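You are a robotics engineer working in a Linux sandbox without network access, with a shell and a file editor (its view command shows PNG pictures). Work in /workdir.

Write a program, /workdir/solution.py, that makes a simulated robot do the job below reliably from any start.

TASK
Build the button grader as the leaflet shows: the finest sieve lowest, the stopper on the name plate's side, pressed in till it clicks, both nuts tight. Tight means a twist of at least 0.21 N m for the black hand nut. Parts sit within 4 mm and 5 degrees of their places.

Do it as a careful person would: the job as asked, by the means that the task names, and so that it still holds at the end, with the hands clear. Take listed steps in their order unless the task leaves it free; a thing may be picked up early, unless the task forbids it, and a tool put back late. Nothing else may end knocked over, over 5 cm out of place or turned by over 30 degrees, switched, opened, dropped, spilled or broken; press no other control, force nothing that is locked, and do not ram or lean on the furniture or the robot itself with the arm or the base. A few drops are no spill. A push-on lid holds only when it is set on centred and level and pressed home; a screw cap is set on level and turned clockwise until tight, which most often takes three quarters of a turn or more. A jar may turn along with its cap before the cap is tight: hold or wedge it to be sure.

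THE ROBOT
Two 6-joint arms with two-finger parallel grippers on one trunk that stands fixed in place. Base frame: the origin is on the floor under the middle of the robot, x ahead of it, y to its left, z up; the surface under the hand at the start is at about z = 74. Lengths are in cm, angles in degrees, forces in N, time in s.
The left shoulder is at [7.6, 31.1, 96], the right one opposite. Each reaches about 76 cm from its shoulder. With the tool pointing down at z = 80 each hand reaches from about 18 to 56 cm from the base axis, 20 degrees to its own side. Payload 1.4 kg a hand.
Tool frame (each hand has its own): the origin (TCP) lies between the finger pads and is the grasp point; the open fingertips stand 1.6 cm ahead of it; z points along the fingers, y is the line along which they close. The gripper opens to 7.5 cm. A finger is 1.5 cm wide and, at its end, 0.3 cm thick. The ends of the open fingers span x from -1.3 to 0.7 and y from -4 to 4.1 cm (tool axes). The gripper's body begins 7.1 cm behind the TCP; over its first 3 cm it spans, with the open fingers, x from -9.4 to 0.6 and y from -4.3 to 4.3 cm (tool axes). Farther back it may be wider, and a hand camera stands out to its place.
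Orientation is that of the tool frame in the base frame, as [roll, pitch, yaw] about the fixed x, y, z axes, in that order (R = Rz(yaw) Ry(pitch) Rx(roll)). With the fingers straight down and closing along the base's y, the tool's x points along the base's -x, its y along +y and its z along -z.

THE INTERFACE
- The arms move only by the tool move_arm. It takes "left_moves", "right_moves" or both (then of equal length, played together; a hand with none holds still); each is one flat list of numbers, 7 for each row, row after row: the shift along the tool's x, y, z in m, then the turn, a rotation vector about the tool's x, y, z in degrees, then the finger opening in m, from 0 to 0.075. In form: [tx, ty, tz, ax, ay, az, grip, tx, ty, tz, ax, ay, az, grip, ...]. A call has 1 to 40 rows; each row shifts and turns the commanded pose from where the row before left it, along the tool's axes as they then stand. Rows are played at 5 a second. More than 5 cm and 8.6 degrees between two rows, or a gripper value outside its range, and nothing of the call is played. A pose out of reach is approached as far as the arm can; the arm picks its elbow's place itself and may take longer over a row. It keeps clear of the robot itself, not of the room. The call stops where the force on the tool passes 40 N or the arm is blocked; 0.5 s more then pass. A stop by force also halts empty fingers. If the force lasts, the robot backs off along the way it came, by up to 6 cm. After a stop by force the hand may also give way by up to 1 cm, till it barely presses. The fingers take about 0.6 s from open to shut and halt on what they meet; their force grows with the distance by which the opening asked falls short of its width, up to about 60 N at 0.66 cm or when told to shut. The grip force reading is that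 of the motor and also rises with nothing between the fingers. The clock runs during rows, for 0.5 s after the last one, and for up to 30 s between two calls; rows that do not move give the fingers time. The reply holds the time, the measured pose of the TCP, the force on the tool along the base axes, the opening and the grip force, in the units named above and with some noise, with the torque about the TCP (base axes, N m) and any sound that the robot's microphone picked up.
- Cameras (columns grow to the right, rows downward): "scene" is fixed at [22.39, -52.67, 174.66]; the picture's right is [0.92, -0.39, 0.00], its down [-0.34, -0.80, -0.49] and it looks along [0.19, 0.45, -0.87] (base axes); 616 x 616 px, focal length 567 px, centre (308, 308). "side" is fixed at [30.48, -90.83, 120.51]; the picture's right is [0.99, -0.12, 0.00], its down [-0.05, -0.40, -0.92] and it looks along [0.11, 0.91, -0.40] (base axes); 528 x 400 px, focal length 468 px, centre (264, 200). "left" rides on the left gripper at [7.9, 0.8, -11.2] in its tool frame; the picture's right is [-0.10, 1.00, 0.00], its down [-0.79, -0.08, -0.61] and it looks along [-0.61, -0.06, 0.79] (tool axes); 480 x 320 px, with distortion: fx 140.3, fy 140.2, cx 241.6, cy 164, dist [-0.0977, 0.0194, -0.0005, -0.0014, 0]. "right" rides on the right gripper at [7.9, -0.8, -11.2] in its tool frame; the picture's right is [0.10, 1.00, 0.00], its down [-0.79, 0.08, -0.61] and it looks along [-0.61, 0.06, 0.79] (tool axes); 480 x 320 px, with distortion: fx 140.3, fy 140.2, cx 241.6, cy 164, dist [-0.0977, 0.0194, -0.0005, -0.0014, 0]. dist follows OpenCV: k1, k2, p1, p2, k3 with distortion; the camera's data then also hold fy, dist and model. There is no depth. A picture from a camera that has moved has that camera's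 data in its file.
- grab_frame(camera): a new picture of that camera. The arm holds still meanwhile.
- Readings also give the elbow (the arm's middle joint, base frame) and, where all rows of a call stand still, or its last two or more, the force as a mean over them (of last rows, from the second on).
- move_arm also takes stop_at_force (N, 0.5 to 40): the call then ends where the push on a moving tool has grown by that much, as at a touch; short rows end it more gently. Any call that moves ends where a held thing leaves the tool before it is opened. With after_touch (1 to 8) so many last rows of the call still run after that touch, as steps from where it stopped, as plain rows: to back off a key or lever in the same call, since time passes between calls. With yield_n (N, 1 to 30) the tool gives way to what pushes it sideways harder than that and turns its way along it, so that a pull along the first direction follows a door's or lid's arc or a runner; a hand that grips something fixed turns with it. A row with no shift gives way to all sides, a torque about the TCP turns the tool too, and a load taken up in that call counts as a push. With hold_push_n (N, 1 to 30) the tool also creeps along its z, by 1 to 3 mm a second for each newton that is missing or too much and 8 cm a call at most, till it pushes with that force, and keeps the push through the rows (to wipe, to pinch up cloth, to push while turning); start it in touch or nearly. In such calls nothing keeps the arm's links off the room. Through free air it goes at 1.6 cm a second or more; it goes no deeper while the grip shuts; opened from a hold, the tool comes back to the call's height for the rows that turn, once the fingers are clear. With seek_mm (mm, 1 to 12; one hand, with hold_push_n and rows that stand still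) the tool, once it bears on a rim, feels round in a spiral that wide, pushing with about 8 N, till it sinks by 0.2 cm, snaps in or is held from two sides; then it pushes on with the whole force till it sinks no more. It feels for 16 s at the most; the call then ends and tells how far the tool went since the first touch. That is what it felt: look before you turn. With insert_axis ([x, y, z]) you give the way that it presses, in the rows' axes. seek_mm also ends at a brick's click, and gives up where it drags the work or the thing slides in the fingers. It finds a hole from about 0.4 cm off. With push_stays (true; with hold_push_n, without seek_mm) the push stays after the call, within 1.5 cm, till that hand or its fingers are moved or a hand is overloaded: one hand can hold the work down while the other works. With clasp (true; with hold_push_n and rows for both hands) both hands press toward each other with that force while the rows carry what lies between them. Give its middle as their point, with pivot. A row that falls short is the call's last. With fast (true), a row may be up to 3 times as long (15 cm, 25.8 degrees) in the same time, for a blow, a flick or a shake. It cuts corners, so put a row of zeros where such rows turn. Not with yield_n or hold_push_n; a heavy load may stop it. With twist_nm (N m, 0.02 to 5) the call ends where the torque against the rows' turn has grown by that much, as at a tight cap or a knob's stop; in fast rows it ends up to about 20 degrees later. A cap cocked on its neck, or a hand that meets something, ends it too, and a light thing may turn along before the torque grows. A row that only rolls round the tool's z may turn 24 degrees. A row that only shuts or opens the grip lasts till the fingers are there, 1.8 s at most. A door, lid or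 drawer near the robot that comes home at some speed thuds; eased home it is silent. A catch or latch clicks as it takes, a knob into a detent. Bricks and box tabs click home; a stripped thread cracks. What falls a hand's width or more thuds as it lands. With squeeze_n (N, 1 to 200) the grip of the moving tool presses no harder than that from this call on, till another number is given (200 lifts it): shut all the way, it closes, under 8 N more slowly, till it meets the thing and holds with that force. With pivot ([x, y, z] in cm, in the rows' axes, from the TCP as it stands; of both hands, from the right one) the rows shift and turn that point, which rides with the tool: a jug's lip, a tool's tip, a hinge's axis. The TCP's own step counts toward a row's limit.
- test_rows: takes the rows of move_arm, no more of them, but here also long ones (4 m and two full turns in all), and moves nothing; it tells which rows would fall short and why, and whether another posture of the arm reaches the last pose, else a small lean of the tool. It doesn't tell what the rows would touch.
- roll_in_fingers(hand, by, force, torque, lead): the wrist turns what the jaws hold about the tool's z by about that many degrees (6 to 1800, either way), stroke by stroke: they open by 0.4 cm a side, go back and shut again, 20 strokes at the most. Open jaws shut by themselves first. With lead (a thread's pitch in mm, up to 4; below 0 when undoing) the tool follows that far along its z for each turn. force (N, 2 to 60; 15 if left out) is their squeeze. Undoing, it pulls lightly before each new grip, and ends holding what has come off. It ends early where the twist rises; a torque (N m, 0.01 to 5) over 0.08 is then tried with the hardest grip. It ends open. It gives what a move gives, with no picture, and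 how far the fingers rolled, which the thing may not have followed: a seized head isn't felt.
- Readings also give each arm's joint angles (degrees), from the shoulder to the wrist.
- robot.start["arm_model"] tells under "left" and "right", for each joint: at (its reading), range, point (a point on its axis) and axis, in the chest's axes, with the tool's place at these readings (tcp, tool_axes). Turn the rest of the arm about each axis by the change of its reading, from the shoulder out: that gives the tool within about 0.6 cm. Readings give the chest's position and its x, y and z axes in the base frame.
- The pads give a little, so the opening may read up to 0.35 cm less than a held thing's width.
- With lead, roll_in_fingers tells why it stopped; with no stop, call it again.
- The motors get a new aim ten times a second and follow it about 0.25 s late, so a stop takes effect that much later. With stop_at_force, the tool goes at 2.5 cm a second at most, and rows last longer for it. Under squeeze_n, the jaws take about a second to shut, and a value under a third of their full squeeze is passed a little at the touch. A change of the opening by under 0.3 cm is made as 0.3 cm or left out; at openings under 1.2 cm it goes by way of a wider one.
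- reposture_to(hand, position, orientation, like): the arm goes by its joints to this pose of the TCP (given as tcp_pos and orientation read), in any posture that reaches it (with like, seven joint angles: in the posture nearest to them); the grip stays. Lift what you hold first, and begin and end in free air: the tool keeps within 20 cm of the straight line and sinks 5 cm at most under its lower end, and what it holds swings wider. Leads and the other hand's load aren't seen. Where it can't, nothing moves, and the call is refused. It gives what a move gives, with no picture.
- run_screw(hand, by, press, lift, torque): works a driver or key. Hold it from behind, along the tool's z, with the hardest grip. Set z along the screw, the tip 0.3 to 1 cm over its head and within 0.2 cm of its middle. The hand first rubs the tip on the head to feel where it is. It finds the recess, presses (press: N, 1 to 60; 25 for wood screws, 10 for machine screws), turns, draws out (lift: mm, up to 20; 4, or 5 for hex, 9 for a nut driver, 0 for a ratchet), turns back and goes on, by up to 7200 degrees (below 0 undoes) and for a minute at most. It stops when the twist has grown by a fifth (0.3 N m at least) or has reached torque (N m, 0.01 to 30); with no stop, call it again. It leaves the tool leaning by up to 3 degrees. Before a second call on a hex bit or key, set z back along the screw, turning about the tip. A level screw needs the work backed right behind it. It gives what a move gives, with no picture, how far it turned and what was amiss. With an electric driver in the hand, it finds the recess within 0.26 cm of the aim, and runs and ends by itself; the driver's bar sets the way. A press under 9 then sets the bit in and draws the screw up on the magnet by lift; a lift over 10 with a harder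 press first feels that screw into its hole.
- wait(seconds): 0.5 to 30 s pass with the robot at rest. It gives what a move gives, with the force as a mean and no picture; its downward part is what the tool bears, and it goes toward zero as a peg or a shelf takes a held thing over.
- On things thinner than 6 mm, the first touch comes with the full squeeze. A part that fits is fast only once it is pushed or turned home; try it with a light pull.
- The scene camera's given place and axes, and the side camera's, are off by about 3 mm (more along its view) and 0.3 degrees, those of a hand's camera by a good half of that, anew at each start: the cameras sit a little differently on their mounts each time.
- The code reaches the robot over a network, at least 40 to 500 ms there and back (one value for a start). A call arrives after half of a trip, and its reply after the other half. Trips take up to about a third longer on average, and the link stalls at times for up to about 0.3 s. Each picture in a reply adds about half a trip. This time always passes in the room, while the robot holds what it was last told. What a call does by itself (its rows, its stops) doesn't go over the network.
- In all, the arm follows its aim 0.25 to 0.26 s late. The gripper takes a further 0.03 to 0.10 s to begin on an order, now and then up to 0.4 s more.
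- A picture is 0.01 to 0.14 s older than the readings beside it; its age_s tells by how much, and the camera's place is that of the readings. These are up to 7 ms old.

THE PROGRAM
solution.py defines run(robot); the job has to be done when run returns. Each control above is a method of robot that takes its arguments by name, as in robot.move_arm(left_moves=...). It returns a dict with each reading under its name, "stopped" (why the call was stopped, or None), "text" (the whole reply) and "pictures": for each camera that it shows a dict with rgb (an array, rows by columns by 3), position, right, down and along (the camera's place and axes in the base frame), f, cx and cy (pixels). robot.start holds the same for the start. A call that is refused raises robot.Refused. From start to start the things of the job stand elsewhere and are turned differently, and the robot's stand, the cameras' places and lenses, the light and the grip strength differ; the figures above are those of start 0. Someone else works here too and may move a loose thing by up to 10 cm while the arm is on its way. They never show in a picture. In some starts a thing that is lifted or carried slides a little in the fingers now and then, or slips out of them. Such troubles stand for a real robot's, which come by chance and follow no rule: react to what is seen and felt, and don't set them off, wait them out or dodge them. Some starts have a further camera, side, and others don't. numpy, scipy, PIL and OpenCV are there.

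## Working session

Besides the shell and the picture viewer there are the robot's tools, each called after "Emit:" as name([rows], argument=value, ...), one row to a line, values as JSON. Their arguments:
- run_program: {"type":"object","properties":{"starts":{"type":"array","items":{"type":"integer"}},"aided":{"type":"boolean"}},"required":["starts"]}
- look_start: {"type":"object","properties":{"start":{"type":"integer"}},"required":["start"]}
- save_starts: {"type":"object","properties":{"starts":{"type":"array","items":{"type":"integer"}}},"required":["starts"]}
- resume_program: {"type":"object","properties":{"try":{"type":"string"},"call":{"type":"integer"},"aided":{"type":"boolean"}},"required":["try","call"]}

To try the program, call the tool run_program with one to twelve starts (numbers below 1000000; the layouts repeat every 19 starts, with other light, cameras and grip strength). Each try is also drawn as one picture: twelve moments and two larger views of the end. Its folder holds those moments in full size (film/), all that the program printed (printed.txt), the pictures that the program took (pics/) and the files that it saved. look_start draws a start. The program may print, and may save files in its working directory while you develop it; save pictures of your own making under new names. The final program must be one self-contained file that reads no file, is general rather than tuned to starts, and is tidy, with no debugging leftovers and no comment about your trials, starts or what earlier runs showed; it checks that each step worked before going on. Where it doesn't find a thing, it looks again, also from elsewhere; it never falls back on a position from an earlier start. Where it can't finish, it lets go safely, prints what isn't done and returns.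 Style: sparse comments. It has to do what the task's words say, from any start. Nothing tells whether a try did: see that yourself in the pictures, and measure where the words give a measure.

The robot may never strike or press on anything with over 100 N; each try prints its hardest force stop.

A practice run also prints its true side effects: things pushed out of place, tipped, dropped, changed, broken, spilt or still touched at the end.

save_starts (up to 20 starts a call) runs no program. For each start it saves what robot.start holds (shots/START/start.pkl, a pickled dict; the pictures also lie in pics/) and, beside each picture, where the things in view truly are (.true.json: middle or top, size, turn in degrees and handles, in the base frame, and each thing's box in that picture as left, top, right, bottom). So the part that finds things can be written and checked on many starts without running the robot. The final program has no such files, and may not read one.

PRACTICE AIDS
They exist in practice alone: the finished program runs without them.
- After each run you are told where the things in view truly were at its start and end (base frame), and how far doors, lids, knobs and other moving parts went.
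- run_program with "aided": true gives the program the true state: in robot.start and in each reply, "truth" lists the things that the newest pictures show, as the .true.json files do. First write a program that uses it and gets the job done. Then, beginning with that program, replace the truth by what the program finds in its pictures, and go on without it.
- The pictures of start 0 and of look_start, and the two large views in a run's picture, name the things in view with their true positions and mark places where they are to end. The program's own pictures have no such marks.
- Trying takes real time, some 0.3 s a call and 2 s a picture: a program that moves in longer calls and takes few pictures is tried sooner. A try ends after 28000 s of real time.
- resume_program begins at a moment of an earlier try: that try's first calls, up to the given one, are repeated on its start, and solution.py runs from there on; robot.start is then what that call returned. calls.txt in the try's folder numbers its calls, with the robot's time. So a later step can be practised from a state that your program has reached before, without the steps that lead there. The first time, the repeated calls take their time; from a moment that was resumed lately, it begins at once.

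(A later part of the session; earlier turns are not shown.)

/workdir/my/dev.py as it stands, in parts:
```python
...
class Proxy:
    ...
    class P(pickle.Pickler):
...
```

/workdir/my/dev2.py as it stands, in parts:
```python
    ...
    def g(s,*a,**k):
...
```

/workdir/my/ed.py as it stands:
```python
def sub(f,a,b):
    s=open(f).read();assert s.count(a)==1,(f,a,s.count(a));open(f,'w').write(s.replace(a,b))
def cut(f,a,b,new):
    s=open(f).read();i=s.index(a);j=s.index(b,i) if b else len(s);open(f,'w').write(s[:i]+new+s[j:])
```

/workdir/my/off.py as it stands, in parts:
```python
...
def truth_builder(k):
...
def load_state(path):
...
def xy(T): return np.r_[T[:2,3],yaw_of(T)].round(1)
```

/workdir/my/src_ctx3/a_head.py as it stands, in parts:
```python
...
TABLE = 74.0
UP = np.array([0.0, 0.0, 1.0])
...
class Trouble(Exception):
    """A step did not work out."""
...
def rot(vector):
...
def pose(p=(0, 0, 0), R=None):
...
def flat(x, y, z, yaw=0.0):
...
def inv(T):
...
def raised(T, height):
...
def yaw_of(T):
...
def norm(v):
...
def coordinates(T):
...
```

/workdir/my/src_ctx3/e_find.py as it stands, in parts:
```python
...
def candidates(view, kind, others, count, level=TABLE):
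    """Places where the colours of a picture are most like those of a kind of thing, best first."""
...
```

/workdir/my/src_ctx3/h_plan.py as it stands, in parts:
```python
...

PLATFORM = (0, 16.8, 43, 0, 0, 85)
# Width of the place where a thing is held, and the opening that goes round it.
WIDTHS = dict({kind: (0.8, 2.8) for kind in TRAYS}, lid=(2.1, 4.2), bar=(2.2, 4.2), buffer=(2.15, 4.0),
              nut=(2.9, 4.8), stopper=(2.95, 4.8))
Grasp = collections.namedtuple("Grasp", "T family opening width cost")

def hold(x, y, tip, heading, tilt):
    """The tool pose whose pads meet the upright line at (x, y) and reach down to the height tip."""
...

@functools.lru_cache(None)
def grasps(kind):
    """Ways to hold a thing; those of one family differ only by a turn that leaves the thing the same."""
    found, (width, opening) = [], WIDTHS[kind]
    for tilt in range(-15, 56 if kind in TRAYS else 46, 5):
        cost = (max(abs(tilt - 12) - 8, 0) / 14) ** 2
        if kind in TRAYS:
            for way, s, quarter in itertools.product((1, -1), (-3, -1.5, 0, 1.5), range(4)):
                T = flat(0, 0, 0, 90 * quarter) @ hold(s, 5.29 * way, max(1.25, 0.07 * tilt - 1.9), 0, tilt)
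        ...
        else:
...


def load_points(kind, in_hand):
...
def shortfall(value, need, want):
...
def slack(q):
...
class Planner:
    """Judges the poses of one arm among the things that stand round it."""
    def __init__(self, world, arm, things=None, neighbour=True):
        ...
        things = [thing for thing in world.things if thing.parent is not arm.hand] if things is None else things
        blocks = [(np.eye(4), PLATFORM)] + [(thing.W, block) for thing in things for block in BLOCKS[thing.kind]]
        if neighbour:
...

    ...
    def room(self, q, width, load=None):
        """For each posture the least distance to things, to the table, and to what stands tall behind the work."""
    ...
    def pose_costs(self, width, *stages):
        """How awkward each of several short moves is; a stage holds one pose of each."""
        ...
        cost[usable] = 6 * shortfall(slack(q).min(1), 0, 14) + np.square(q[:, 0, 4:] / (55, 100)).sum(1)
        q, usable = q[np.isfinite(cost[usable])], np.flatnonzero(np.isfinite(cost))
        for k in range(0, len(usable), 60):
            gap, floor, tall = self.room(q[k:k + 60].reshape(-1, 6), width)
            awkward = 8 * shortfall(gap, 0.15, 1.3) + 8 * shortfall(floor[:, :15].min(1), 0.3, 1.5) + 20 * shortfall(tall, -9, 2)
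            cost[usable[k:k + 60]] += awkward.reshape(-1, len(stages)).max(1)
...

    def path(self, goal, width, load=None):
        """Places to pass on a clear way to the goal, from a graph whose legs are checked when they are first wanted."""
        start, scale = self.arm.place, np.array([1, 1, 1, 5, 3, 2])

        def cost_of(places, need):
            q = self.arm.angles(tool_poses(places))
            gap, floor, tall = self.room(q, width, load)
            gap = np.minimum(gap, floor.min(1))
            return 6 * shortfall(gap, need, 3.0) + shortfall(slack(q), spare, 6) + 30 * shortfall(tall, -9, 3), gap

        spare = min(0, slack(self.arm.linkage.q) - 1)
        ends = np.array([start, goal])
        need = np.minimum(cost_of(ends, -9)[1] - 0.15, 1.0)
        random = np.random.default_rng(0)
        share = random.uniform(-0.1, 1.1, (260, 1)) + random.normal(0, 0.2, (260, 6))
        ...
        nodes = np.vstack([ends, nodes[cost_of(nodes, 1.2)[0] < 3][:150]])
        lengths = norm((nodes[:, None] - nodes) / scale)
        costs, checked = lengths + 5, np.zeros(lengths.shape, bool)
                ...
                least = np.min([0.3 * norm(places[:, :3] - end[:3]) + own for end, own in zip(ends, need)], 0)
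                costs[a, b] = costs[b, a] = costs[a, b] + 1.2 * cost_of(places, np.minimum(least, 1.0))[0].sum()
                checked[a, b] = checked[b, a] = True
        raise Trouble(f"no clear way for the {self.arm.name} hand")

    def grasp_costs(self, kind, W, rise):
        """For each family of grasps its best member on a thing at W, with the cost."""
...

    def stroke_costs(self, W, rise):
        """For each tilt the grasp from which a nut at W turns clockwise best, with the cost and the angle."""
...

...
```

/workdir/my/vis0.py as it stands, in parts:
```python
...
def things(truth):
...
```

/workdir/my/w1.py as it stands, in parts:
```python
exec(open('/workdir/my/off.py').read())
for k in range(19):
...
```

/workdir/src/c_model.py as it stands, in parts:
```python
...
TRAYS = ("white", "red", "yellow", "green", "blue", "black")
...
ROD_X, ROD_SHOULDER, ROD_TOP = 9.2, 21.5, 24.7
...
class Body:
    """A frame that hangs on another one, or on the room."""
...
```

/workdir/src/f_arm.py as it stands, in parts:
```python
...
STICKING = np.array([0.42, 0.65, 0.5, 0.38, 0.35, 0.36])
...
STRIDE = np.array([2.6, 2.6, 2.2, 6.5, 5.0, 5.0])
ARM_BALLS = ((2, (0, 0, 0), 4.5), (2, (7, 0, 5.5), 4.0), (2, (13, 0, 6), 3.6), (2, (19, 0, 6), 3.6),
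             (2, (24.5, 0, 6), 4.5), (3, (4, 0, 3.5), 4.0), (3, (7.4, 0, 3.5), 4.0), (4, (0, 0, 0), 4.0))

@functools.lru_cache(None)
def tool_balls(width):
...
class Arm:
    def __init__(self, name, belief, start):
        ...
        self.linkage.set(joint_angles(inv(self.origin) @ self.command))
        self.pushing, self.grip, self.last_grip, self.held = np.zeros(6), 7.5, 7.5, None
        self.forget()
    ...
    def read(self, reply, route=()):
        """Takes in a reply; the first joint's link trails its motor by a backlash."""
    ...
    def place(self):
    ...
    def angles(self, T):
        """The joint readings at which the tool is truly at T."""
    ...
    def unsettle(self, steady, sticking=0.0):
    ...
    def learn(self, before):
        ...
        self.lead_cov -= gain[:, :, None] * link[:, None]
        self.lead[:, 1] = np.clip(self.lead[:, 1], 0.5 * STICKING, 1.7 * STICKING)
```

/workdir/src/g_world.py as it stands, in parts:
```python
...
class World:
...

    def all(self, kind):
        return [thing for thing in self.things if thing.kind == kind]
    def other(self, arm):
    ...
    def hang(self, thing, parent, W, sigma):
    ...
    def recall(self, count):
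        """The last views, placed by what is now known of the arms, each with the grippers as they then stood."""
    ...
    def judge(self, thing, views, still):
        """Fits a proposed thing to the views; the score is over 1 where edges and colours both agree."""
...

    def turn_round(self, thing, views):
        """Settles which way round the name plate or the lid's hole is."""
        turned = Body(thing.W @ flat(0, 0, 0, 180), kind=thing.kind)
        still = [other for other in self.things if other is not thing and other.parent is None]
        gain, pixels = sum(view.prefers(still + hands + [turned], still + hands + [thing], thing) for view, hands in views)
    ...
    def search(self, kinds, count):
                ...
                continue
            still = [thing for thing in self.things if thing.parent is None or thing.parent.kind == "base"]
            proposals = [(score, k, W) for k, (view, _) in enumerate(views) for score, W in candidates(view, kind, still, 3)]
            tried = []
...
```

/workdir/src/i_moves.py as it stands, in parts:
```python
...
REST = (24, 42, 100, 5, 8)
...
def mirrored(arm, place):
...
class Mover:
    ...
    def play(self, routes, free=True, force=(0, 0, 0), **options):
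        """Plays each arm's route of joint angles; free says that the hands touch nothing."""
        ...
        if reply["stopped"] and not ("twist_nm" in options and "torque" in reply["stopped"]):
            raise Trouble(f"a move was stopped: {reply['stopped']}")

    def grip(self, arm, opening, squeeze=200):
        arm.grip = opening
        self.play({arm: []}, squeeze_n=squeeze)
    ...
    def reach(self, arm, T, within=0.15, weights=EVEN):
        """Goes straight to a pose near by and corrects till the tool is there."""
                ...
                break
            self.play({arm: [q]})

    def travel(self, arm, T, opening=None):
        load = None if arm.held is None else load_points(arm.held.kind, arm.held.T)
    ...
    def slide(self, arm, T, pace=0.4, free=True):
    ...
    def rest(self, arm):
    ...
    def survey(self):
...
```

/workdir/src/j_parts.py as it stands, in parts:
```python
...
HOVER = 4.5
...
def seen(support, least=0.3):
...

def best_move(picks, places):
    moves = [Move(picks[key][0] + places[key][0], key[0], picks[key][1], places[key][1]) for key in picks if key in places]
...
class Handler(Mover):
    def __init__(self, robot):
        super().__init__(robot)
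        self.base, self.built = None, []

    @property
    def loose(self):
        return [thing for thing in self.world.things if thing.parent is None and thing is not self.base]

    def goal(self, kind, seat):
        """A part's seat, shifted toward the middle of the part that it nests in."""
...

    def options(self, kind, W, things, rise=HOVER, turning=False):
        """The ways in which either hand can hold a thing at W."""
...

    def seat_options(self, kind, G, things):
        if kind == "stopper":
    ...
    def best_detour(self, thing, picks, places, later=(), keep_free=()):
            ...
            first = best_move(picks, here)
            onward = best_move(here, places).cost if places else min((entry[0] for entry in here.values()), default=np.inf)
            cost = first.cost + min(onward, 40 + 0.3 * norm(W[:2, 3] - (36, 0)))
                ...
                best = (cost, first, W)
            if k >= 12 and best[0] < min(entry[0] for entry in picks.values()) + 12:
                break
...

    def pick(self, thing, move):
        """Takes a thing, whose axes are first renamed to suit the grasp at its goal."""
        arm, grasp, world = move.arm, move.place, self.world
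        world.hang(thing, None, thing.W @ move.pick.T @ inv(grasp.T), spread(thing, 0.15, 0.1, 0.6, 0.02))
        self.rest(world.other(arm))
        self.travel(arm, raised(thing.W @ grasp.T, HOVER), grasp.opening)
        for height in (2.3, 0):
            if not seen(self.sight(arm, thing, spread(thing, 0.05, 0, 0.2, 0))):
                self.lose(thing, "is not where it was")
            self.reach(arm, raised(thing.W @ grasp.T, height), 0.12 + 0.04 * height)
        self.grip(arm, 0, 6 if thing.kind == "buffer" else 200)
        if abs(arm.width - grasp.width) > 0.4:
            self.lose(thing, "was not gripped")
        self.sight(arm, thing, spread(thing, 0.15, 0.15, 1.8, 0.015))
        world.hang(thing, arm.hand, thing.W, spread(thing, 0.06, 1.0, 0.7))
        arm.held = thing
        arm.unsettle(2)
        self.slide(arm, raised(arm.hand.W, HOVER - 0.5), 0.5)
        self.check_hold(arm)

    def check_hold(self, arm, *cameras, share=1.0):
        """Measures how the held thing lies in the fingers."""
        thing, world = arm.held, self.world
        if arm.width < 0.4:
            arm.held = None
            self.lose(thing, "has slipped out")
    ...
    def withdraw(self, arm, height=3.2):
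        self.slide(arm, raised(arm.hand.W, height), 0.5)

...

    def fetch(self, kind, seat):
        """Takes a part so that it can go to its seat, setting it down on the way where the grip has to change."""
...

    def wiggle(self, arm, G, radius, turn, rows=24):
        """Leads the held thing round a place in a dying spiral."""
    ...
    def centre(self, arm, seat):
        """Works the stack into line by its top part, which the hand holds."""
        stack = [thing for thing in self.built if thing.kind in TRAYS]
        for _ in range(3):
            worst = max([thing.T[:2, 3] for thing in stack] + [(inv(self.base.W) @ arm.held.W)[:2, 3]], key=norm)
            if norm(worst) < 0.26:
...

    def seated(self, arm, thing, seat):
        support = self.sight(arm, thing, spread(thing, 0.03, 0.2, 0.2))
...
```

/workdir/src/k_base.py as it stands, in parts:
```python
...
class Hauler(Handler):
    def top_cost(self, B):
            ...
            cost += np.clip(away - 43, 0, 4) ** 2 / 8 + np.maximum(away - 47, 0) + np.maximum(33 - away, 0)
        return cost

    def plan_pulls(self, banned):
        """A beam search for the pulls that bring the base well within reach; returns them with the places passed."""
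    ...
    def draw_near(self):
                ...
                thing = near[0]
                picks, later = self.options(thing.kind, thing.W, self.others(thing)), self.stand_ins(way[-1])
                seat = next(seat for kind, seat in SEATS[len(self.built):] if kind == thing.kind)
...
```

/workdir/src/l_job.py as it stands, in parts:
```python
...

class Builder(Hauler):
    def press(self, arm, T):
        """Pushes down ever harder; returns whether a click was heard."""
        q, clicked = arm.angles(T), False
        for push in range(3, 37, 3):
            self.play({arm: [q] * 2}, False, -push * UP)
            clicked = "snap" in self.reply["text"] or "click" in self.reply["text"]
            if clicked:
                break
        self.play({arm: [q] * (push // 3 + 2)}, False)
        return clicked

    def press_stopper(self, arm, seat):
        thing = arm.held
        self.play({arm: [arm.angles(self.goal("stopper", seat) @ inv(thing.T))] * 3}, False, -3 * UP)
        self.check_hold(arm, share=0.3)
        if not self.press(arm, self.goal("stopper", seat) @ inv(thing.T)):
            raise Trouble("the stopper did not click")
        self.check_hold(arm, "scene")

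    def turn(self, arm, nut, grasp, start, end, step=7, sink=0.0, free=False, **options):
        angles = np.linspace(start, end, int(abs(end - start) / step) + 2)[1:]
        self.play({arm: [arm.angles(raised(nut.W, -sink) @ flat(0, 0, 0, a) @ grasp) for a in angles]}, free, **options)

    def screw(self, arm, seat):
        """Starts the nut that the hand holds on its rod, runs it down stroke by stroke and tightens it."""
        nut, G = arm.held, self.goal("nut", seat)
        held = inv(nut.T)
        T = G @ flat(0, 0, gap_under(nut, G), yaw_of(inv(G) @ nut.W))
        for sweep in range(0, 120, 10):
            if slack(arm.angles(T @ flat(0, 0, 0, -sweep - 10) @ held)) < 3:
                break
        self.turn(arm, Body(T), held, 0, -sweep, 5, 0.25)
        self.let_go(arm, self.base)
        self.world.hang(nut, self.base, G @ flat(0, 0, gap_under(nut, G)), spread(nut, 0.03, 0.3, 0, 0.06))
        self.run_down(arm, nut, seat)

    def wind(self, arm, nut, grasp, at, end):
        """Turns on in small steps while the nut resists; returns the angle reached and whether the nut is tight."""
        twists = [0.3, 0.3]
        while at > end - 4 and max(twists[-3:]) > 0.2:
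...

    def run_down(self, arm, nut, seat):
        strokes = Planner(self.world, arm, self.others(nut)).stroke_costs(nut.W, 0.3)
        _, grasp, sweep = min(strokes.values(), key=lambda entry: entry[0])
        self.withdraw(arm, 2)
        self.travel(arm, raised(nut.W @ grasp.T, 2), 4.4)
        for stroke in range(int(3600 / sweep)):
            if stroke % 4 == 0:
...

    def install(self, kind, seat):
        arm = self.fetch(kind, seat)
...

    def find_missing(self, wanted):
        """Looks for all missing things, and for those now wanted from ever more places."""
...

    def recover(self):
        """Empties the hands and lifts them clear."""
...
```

```bash
cd /workdir && cat > /tmp/e.py <<'E'
exec(open('my/ed.py').read())
f='src/f_arm.py'
cut(f,"ARM_BALLS = ","@functools",'''ARM_BALLS = [(1, (0, 0, 20), 4.5), (2, (0, 0, 0), 5.0), (2, (3, 0, 3), 4.7)] + [(2, (x, 0, 6), 4.2) for x in range(6, 23, 3)] \\
    + [(2, (24.5, 0, 6), 4.8), (3, (3.7, 0, 0), 4.2), (3, (4, 0, 3.5), 4.2), (3, (7.4, 0, 3.5), 4.2), (4, (0, 0, 0), 4.2)]


''')
sub(f,"        self.lead[:, 1] = np.clip(self.lead[:, 1], 0.5 * STICKING, 1.7 * STICKING)","        self.lead = np.c_[np.clip(self.lead[:, 0], -2.5, 2.5), np.clip(self.lead[:, 1], 0.5 * STICKING, 1.7 * STICKING)]")
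f='src/h_plan.py'
sub(f,"PLATFORM = (0, 16.8, 43, 0, 0, 85)\n","""SHELF_EDGE, SHELF_TOP = 16.0, 85.6
TRUNK = [(np.eye(4), (0, SHELF_EDGE, 43, 1.2, 79.3, SHELF_TOP + 0.8))] + [(pose((0, y, 0)), (6, 0, 0, 6.5, 85, 104)) for y in (30, -30)]
""")
sub(f,"[(np.eye(4), PLATFORM)] + [","TRUNK + [")
sub(f,"range(-15, 56 if kind in TRAYS else 46, 5)","range(-30, 56, 5)")
sub(f,"(-3, -1.5, 0, 1.5), range(4)","(-3.5, -1.8, 0, 1.8), range(4)")
sub(f,"floor[:, :15].min(1)","floor[:, :len(ARM_BALLS) + 7].min(1)")
sub(f,'''        q, usable = q[np.isfinite(cost[usable])], np.flatnonzero(np.isfinite(cost))
''','''        eye, tip = T[..., :3, :] @ self.arm.camera.T[:, 3], T[:, :1, :3, 3]
        sight = eye[..., 0] + (tip[..., 0] - eye[..., 0]) * (eye[..., 2] - SHELF_TOP) / np.maximum(eye[..., 2] - tip[..., 2], 0.1)
        cost += 6 * shortfall(np.where(tip[..., 2] < SHELF_TOP, sight, 99).min(1), SHELF_EDGE + 0.2, SHELF_EDGE + 2)
        for failed in self.arm.failed:
            cost += 8 * np.exp(-norm((coordinates(T[:, 0]) - failed) / (4, 4, 4, 25, 15, 99)) ** 2)
        q, usable = q[np.isfinite(cost[usable])], np.flatnonzero(np.isfinite(cost))
''')
sub(f,'''    def path(self, goal, width, load=None):
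        """Places to pass on a clear way to the goal, from a graph whose legs are checked when they are first wanted."""
''','''    def path(self, goal, width, load=None):
        """Places to pass on a clear way to the goal."""
        for effort in range(4):
            places = self.search(goal, width, load, effort)
            if len(places):
                return places
        raise Trouble(f"no clear way for the {self.arm.name} hand")

    def search(self, goal, width, load, effort):
        """The shortest way through a random graph whose legs are checked when they are first wanted."""
''')
cut(f,"        random = np.random.default_rng(0)","        lengths = norm(",'''        random = np.random.default_rng(effort)
        share = random.uniform(-0.1, 1.1, (260, 1)) + random.normal(0, 0.2, (260, 6))
        nodes = start + share * (goal - start) + random.normal((0, 0, 4, 0, 0, 0), (8, 8, 5, 15, 6, 0), (260, 6))
        near = [end + (-back * np.cos(np.radians(end[3] * turn)), -back * np.sin(np.radians(end[3] * turn)), up, 0, 0, 0)
                for end in ends for up in (0, 3, 7, 13) for back, turn in ((0, 0), (6, 0), (13, 0), (6, 1), (13, 1))]
        close = np.repeat(ends, 150 * effort, 0)
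        close += random.normal((0, 0, 2, 0, 0, 0), (5, 5, 3, 12, 8, 0), close.shape) * random.uniform(0.3, 2, (len(close), 1))
        nodes = np.vstack([near, random.permutation(np.vstack([nodes, close]))])
        if load is not None and effort < 2:
            nodes[:, 4:] = (start + goal)[4:] / 2
        nodes = np.vstack([ends, nodes[cost_of(nodes, 1.2 - 0.2 * effort)[0] < 3 + 3 * effort][:150 + 70 * effort]])
''')
sub(f,"np.minimum(least, 1.0))[0].sum()","np.minimum(least, 1.0 - 0.2 * effort))[0].sum()")
sub(f,'''        raise Trouble(f"no clear way for the {self.arm.name} hand")

    def grasp_costs''','''        return []

    def grasp_costs''')
sub('src/f_arm.py',"self.pushing, self.grip, self.last_grip, self.held = np.zeros(6), 7.5, 7.5, None","self.pushing, self.grip, self.last_grip, self.held, self.failed = np.zeros(6), 7.5, 7.5, None, []")
E
python3 /tmp/e.py; export OMP_NUM_THREADS=1 OPENBLAS_NUM_THREADS=1; sed -i 's/    m=object.__new__(Builder);n,d=U(open(path,.rb.)).load();m.__dict__.update(d)/&\n    for a in m.arms.values(): a.__dict__.setdefault("failed",[])/' my/off.py; cat > /tmp/f.py <<'E'
exec(open('my/off.py').read())
m=load_state('runs/030_start6/rec88.pkl');a=m.arms['right'];t=a.held
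G=raised(m.goal('red',SEATS[1][1]),2)@inv(t.T);P=Planner(m.world,a);print(a.place,coordinates(G),a.angles(G))
for e in range(4):
    t0=time.time();print(e,np.round(P.search(coordinates(G),a.width,load_points('red',t.T),e)).tolist(),'%.1f'%(time.time()-t0))
for k in range(19):
    m=truth_builder(k);o=[]
    for t in m.loose:
        c=min((e[0] for e in m.options(t.kind,t.W,[x for x in m.others(t) if x.kind not in TRAYS or t.kind in TRAYS and TRAYS.index(x.kind)>TRAYS.index(t.kind)]).values()),default=np.inf)
        if c>4: o.append('%s %s %.1f'%(t.kind,xy(t.W)[:2].round().tolist(),c))
    print(k,len(m.world.things),*o,sep='; ')
E
python3 /tmp/f.py
```

```text
[ 64.54 -10.58  80.34 -19.14  44.77  -0.4 ] [55.58 12.09 84.72 39.7  45.13  0.18] [40.04 64.5  44.74 25.76  1.13  2.58]
0 [] 1.6
1 [] 16.1
2 [] 17.3
3 [] 18.5
0; 14
1; 14
2; 14; stopper [18.0, -2.0] inf
3; 14
4; 14
5; 14; white [76.0, 49.0] inf; nut [73.0, -25.0] 5.1
6; 14
7; 14; white [74.0, 45.0] 4.4
8; 14; buffer [19.0, -0.0] 6.3
9; 14
10; 14
11; 14
12; 14; stopper [65.0, 3.0] 5.1
13; 14
14; 14
15; 14
16; 14
17; 14; nut [20.0, 10.0] 4.5
18; 14
```

```bash
cd /workdir && cat > /tmp/e.py <<'E'
exec(open('my/ed.py').read())
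f='src/h_plan.py'
sub(f,"(-3.5, -1.8, 0, 1.8), range(4)","(-3, -1.5, 0, 1.5), range(4)")
sub(f,'''Grasp = collections.namedtuple("Grasp", "T family opening width cost")''','''Grasp = collections.namedtuple("Grasp", "T family opening width cost skew", defaults=[0])''')
sub(f,'''@functools.lru_cache(None)
def grasps(kind):''','''def askew(T, angle):
    return pose(T[:3, 3], rot(angle * UP) @ T[:3, :3]) if angle else T


def over(T, height):
    """Tool poses drawn up: straight, or along the fingers where these lean away from the camera."""
    T = T.copy()
    T[..., :3, 3] += height * np.where(T[..., 2:3, 0] > 0.1, T[..., :3, 2] / T[..., 2:3, 2], UP)
    return T


@functools.lru_cache(None)
def grasps(kind):''')
cut(f,"    def grasp_costs(","    def stroke_costs(",'''    def grasp_costs(self, kind, W, rise, skews=(0,)):
        """For each family of grasps its best member on a thing at W, with the cost; a skewed grip turns the thing."""
        options, best = [grasp._replace(skew=skew, opening=min(grasp.opening + abs(skew) / 20, 7.5))
                         for grasp in grasps(kind) for skew in skews], {}
        for opening in {grasp.opening for grasp in options}:
            some = [grasp for grasp in options if grasp.opening == opening]
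            T = W @ np.array([askew(grasp.T, grasp.skew) for grasp in some])
            for grasp, cost in zip(some, self.pose_costs(opening, T, over(T, rise))):
                cost += grasp.cost + (grasp.skew / 12) ** 2
                if cost < best.get(grasp.family, (np.inf,))[0]:
                    best[grasp.family] = (cost, grasp)
        return best

''')
f='src/i_moves.py'
sub(f,'''            raise Trouble(f"a move was stopped: {reply['stopped']}")
''','''            raise Trouble(f"a move was stopped: {reply['stopped']}")
        if "leant on" in reply["text"]:
            raise Trouble("an arm touched something")
''')
sub(f,'''            self.play({arm: [q]})

''','''            if error > 2.5:
                raise Trouble(f"the {arm.name} hand is held back")
            self.play({arm: [q]})

''')
f='src/j_parts.py'
cut(f,"    def options(self","    def seat_options(",'''    def options(self, kind, W, things, rise=HOVER, turning=False, skews=(0,)):
        """The ways in which either hand can hold a thing at W."""
        found = {}
        for arm in self.arms.values():
            planner = Planner(self.world, arm, things, False)
            costs = planner.stroke_costs(W, rise) if turning else planner.grasp_costs(kind, W, rise, skews)
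            found.update({(arm, family): entry for family, entry in costs.items()})
        return found

    def pick_options(self, thing):
        found = self.options(thing.kind, thing.W, self.others(thing))
        if cheapest(found) > 7 and thing.shape.radius > 3:
            found = self.options(thing.kind, thing.W, self.others(thing), skews=(0, 12, -12, 24, -24))
        return found

''')
sub(f,'''def best_move(picks, places):''','''def cheapest(options):
    return min((entry[0] for entry in options.values()), default=np.inf)


def best_move(picks, places):''')
sub(f,"best_move(here, places).cost if places else min((entry[0] for entry in here.values()), default=np.inf)","best_move(here, places).cost if places else cheapest(here)")
sub(f,"best[0] < min(entry[0] for entry in picks.values()) + 12","best[0] < cheapest(picks) + 12")
cut(f,"    def pick(self","    def check_hold(",'''    def pick(self, thing, move):
        """Takes a thing, whose axes are first renamed to suit the grasp at its goal."""
        arm, grasp, world = move.arm, move.place, self.world
        approach = askew(grasp.T, move.pick.skew)
        world.hang(thing, None, thing.W @ move.pick.T @ inv(grasp.T), spread(thing, 0.15, 0.1, 0.6, 0.02))
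        self.rest(world.other(arm))
        arm.failed.append(coordinates(thing.W @ approach))
        self.travel(arm, over(thing.W @ approach, HOVER), move.pick.opening)
        for height in (2.3, 0):
            if not seen(self.sight(arm, thing, spread(thing, 0.05, 0, 0.2, 0))) or height and world.has_rival(thing):
                self.lose(thing, "is not where it was")
            self.reach(arm, over(thing.W @ approach, height), 0.12 + 0.04 * height)
        self.grip(arm, 0, 6 if thing.kind == "buffer" else 200)
        if abs(arm.width - grasp.width) > 0.4:
            self.lose(thing, "was not gripped")
        thing.T = thing.W @ approach @ inv(grasp.T)
        self.sight(arm, thing, spread(thing, 0.15, 0.15, 1.8, 0.015) * (1 + abs(move.pick.skew) / 10))
        world.hang(thing, arm.hand, thing.W, spread(thing, 0.06, 1.0, 0.7))
        arm.held = thing
        arm.failed.pop()
        arm.unsettle(2)
        self.withdraw(arm, HOVER - 0.5)
        self.check_hold(arm)

''')
sub(f,"        self.slide(arm, raised(arm.hand.W, height), 0.5)","        self.slide(arm, (over if arm.place[2] < SHELF_TOP else raised)(arm.hand.W, height), 0.5)")
cut(f,"    def fetch(self","    def wiggle(",'''    def plan_fetch(self, kind, seat, detours=0):
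        """The cost of bringing a part to its seat, the part, the first move and, if it goes by the table, the place."""
        parts = [thing for thing in self.loose if thing.kind == kind]
        places = self.seat_options(kind, self.goal(kind, seat), self.others(parts[0]))
        picks = {thing: self.pick_options(thing) for thing in parts}
        thing = min(parts, key=lambda part: (best_move(picks[part], places).cost, cheapest(picks[part])))
        move = best_move(picks[thing], places)
        if move.cost > cheapest(picks[thing]) + cheapest(places) + 5 + 4 * detours:
            cost, first, W = self.best_detour(thing, picks[thing], places)
            if cost + 3 < move.cost:
                return cost, thing, first, W
        return move.cost, thing, move, None

    def fetch(self, kind, seat, plan):
        for detours in range(1, 5):
            _, thing, move, W = plan
            if not move.arm:
                break
            self.pick(thing, move)
            if W is None:
                return move.arm
            self.set_down(move.arm, W)
            plan = self.plan_fetch(kind, seat, detours)
        raise Trouble(f"found no way to bring the {kind} to its seat")

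''')
cut(f,"    def seated(",None,'''    def seated(self, thing, seat):
        G = self.goal(thing.kind, seat)
        off = inv(G) @ thing.W
        turned = thing.shape.radius > 3 and abs(yaw_of(off)) > 3
        return gap_under(thing, G) < (0.25 if thing.kind in TRAYS + ("lid",) else 0.55) and norm(off[:2, 3]) < 0.4 and not turned
''')
f='src/g_world.py'
sub(f,'''    def turn_round(self''','''    def has_rival(self, thing):
        """Whether the last view shows the thing better at another place."""
        views, still = self.recall(1), [other for other in self.standing if other is not thing]
        proposals = [thing.W] + [W for _, W in candidates(views[0][0], thing.kind, still, 2)]
        own, *rivals = [Body(W, kind=thing.kind) for W in proposals]
        score = self.judge(own, views, still)
        return any(self.judge(rival, views, still) > max(score + 0.1, 1) and 0.6 < norm((rival.W - own.W)[:3, 3]) < 14
                   for rival in rivals if norm((rival.W - own.W)[:3, 3]) < 14)

    def turn_round(self''')
sub(f,'''    def all(self, kind):''','''    @property
    def standing(self):
        return [thing for thing in self.things if thing.parent is None or thing.parent.kind == "base"]

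    def all(self, kind):''')
sub(f,'''            still = [thing for thing in self.things if thing.parent is None or thing.parent.kind == "base"]
''','''            still = self.standing
''')
sub(f,"still = [other for other in self.things if other is not thing and other.parent is None]","still = [other for other in self.standing if other is not thing]")
f='src/k_base.py'
sub(f,'''        return cost

    def plan_pulls''','''        return cost + sum(self.shadow_cost(W, thing) for thing in self.loose if thing.kind not in TRAYS)

    def shadow_cost(self, W, thing):
        """How much the base would be in the way of an arm that reaches low for a far part."""
        berths = [np.zeros(len(W))]
        for arm in self.arms.values():
            line = (thing.W - arm.origin)[:2, 3]
            posts = np.array([W[:, :2, 3] + end * ROD_X * W[:, :2, 0] for end in (1, 0, -1)]) - arm.origin[:2, 3]
            apart = norm(posts - np.clip(posts @ line / (line @ line), 0, 1)[..., None] * line) - [[0], [6.5], [0]]
            berths.append(apart.min(0) + np.maximum(58 - norm(line), 0) - np.maximum(norm(line) - 68, 0) * 3)
        return 2 * np.clip((8.5 - np.max(berths, 0)) / 3, 0, 2) ** 2

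    def plan_pulls''')
sub(f,"picks, later = self.options(thing.kind, thing.W, self.others(thing)), self.stand_ins(way[-1])","picks, later = self.pick_options(thing), self.stand_ins(way[-1])")
f='src/l_job.py'
cut(f,"class Builder(","    def turn(",'''class Builder(Hauler):
    def __init__(self, robot):
        super().__init__(robot)
        self.clicked, self.begun, self.setbacks = False, None, 0

    def press(self, arm, T):
        """Pushes down on the stopper ever harder, till it clicks."""
        q = arm.angles(T)
        for push in range(3, 37, 3):
            self.play({arm: [q] * 2}, False, -push * UP)
            self.clicked = "snap" in self.reply["text"] or "click" in self.reply["text"]
            if self.clicked:
                break
        self.play({arm: [q] * (push // 3 + 2)}, False)

    def press_held(self, arm, seat):
        thing = arm.held
        self.play({arm: [arm.angles(self.goal("stopper", seat) @ inv(thing.T))] * 3}, False, -3 * UP)
        self.check_hold(arm, share=0.3)
        self.press(arm, self.goal("stopper", seat) @ inv(thing.T))
        self.loosen_stack(0.05)
        self.check_hold(arm, "scene", share=0.5)
        if self.clicked:
            self.centre(arm, seat)

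    def press_with_tips(self, thing, seat):
        G = self.goal("stopper", seat)
        places = self.seat_options("stopper", G, self.others(thing))
        move = best_move(places, places)
        if not move.arm:
            raise Trouble("no hand reaches the stopper")
        self.rest(self.world.other(move.arm))
        self.travel(move.arm, raised(G @ move.place.T, 3.5), 0.8)
        self.sight(move.arm, thing, spread(thing, 0.05, 0.5, 0))
        self.reach(move.arm, raised(G @ move.place.T, 1.8))
        self.press(move.arm, raised(G @ move.place.T, 1.15))
        self.withdraw(move.arm)
        return move.arm

''')
cut(f,"    def screw(","    def wind(",'''    def start_nut(self, arm, seat):
        """Turns the nut that the hand holds on its rod as far as the wrist goes."""
        nut, G = arm.held, self.goal("nut", seat)
        held = inv(nut.T)
        T = G @ flat(0, 0, gap_under(nut, G), yaw_of(inv(G) @ nut.W))
        for sweep in range(0, 120, 10):
            if slack(arm.angles(T @ flat(0, 0, 0, -sweep - 10) @ held)) < 3:
                break
        self.turn(arm, Body(T), held, 0, -sweep, 5, 0.25)

''')
cut(f,"    def run_down(","        for stroke in",'''    def run_down(self, nut, seat):
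        """Screws a nut down stroke by stroke and tightens it."""
        G = self.goal("nut", seat)
        self.world.hang(nut, self.base, G @ flat(0, 0, gap_under(nut, G)), spread(nut, 0.03, 0.3, 0, 0.06))
        strokes = self.options("nut", nut.W, self.others(nut), 0.3, True)
        if not strokes:
            raise Trouble("no hand can turn the nut")
        (arm, _), (_, grasp, sweep) = min(strokes.items(), key=lambda item: item[1][0])
        self.rest(self.world.other(arm))
        self.travel(arm, raised(nut.W @ grasp.T, 2), 4.4)
''')
sub(f,'''                self.withdraw(arm, 2)
                return
''','''                self.withdraw(arm, 2)
                return arm
''')
cut(f,"    def install(","    def find_missing(",'''    def put_in(self, kind, seat):
        plan = self.plan_fetch(kind, seat)
        if kind in TRAYS and (plan[0] > 12 or self.setbacks > 1):
            self.draw_near()
            plan = self.plan_fetch(kind, seat)
        arm = self.fetch(kind, seat, plan)
        thing = arm.held
        (self.nest if kind in TRAYS + ("lid",) else self.enter)(arm, seat)
        if kind == "nut":
            self.start_nut(arm, seat)
        elif kind == "stopper":
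            self.press_held(arm, seat)
        elif kind in ("bar", "buffer"):
            self.slide(arm, raised(self.goal(kind, seat), -0.15) @ inv(thing.T), 0.3, False)
            self.check_hold(arm, share=0.5)
        self.let_go(arm, self.base)
        self.begun = thing
        self.withdraw(arm)
        return arm

    def install(self, kind, seat):
        """Puts the next part in, or goes on with one that is already there, and checks it."""
        arm = None if self.begun in self.world.things else self.put_in(kind, seat)
        thing = self.begun
        if kind == "nut":
            arm = self.run_down(thing, seat)
        elif kind == "stopper" and not self.clicked:
            arm = self.press_with_tips(thing, seat)
        support = self.sight(arm or self.arms["left"], thing, spread(thing, 0.03, 0.2, 0.2), "scene")
        self.begun = None
        if not (self.clicked if kind == "stopper" else seen(support, 0.1 if kind == "buffer" else 0.3) and self.seated(thing, seat)):
            self.world.hang(thing, None, thing.W, spread(thing, 0.1, 1, 1))
            raise Trouble(f"the {kind} does not sit in its place")
        self.built.append(thing)

''')
cut(f,"    def recover(",None,'''    def put_back(self, arm):
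        thing = arm.held
        self.withdraw(arm, 4 if arm.place[2] > TABLE + 8 else 1)
        spots = self.spots(thing, self.others(thing), 60)
        T = np.reshape(spots, (-1, 4, 4)) @ inv(thing.T)
        costs = Planner(self.world, arm).pose_costs(arm.width + 1.7, T, over(T, 3))
        self.set_down(arm, spots[costs.argmin()] if np.isfinite(costs).any() else self.came_from)

    def recover(self):
        """Empties the hands and draws them back; what they held is looked for anew."""
        for arm in self.arms.values():
            thing = arm.held
            if thing and arm.width > 0.4:
                self.put_back(arm)
            elif arm.grip == 0:
                self.grip(arm, min(arm.width + 2, 7.5))
            if thing in self.world.things:
                self.world.things.remove(thing)
            arm.held = None
            if norm(arm.place - mirrored(arm, REST)) > 6:
                self.withdraw(arm, 3)

    def step(self):
        kind, seat = SEATS[len(self.built)]
        self.find_missing(("base", kind))
        self.base = self.world.all("base")[0]
        if kind == "lid" and not self.begun:
            self.draw_near()
        self.install(kind, seat)

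    def build(self):
        self.survey()
        while len(self.built) < len(SEATS):
            try:
                if self.setbacks:
                    self.recover()
                self.step()
                self.setbacks = 0
            except Trouble as trouble:
                print("Setback:", trouble)
                self.setbacks += 1
                if self.setbacks > 5:
                    raise
        for arm in self.arms.values():
            self.rest(arm)
''')
f='src/j_parts.py'
sub(f,"        self.base, self.built = None, []","        self.base, self.built, self.came_from = None, [], None")
sub(f,'''        world.hang(thing, arm.hand, thing.W, spread(thing, 0.06, 1.0, 0.7))
        arm.held = thing
''','''        arm.held, self.came_from = thing, thing.W
        world.hang(thing, arm.hand, thing.W, spread(thing, 0.06, 1.0, 0.7))
''')
sub(f,"[(inv(self.base.W) @ arm.held.W)[:2, 3]], key=norm)","[(inv(self.base.W @ seat) @ arm.held.W)[:2, 3]], key=norm)")
sub(f,'''stack = [thing for thing in self.built if thing.kind in TRAYS]
        for _ in range(3):''','''stack = [thing for thing in self.built if thing.kind in TRAYS + ("lid",)]
        for _ in range(3):''')
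E
python3 /tmp/e.py; export OMP_NUM_THREADS=1 OPENBLAS_NUM_THREADS=1; cat > /tmp/f.py <<'E'
exec(open('my/off.py').read())
for k,kind in ((2,'stopper'),(5,'white'),(8,'buffer')):
    m=truth_builder(k)
    for t in m.world.all(kind):
        t0=time.time();o=m.pick_options(t);print(k,kind,xy(t.W),sorted([(round(c,1),a.name,f,g.skew,coordinates(t.W@g.T)[3].round()) for (a,f),(c,g) in o.items()])[:3],'%.1f'%(time.time()-t0))
m=truth_builder(2);t=m.world.all('stopper')[0]
for a in m.arms.values():
  P=Planner(m.world,a,[],False)
  for h in (0,-10*a.side,10*a.side):
    for tilt in (-20,-25,-30):
        T=flat(*t.W[:3,3])@hold(0,0,1.05,h,tilt);q=a.angles(np.array([T,over(T,4.5)]));print(a.name,h,tilt,slack(q),q[0].round(),P.room(q,4.8)[0],(T@a.camera.T)[:3,3].round(1))
E
python3 /tmp/f.py | sed 's/np.float..//g;s/  */ /g' | head -14
```

```text
2 stopper [18.1 -2.2 82. ] [] 0.2
5 white [ 76. 49.1 -130. ] [((13.1), 'left', (45, 1, -3), -24, (50.0))] 0.6
8 buffer [ 19.3 -0.1 -107. ] [((9.0), 'left', -25, 0, (43.0)), ((9.3), 'right', -20, 0, (43.0)), ((9.6), 'right', -25, 0, (43.0))] 0.2
8 buffer [ 23.5 -29.5 131. ] [((2.3), 'left', 35, 0, (-79.0)), ((2.3), 'right', 0, 0, (-69.0)), ((2.7), 'right', -5, 0, (-69.0))] 0.1
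left 0 -20 [37.59 27.95] [-56. 46. 97. 48. -17. -54.] [0.99 1.37] [14.5 -1.5 90.2]
left 0 -25 [33.38 23.12] [-54. 49. 93. 53. -21. -51.] [1.23 1.81] [15.8 -1.5 90.5]
left 0 -30 [28.85 17.78] [-53. 53. 89. 57. -24. -49.] [1.34 2.31] [17. -1.5 90.7]
left -10 -20 [32.63 22.98] [-57. 49. 92. 53. -15. -45.] [0.44 0.9 ] [14.7 -0.9 90.2]
left -10 -25 [27.5 17.14] [-56. 53. 87. 59. -19. -43.] [0.7 1.33] [15.9 -1.1 90.5]
left -10 -30 [22.09 10.75] [-55. 57. 82. 64. -22. -41.] [0.97 1.82] [17.2 -1.3 90.7]
left 10 -20 [43.08 33.36] [-55. 43. 103. 43. -19. -63.] [0.44 0.9 ] [14.4 -2.1 90.2]
left 10 -25 [39.9 29.6] [-53. 46. 100. 46. -23. -60.] [0.7 1.33] [15.7 -1.9 90.5]
left 10 -30 [36.37 25.31] [-51. 49. 97. 50. -27. -58.] [0.97 1.82] [16.9 -1.7 90.7]
right 0 -20 [41.81 31.67] [ 52. 41. 108. 44. 16. 50.] [0.98 1.37] [14.5 -2.9 90.3]
```

```bash
cd /workdir && ls && wc -l src/*.py my/dev.py my/dev2.py && cat mk.sh && cat my/r1.py
```

```text
__pycache__
mk.sh
my
pics
runs
shots
solution.py
src
start0
  100 src/a_head.py
   55 src/b_kin.py
  164 src/c_model.py
  238 src/d_vision.py
   44 src/e_find.py
  163 src/f_arm.py
  139 src/g_world.py
  197 src/h_plan.py
  103 src/i_moves.py
  307 src/j_parts.py
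  164 src/k_base.py
  203 src/l_job.py
   58 my/dev.py
   50 my/dev2.py
 1985 total
#!/bin/sh
cat src/*.py my/dev.py my/dev2.py "$@" > solution.py
def run(robot):
    m=Builder(Proxy(robot))
    try:
        m.build();say('DONE');print('DONE')
    except Exception: say(traceback.format_exc());print(traceback.format_exc()[-150:])
```

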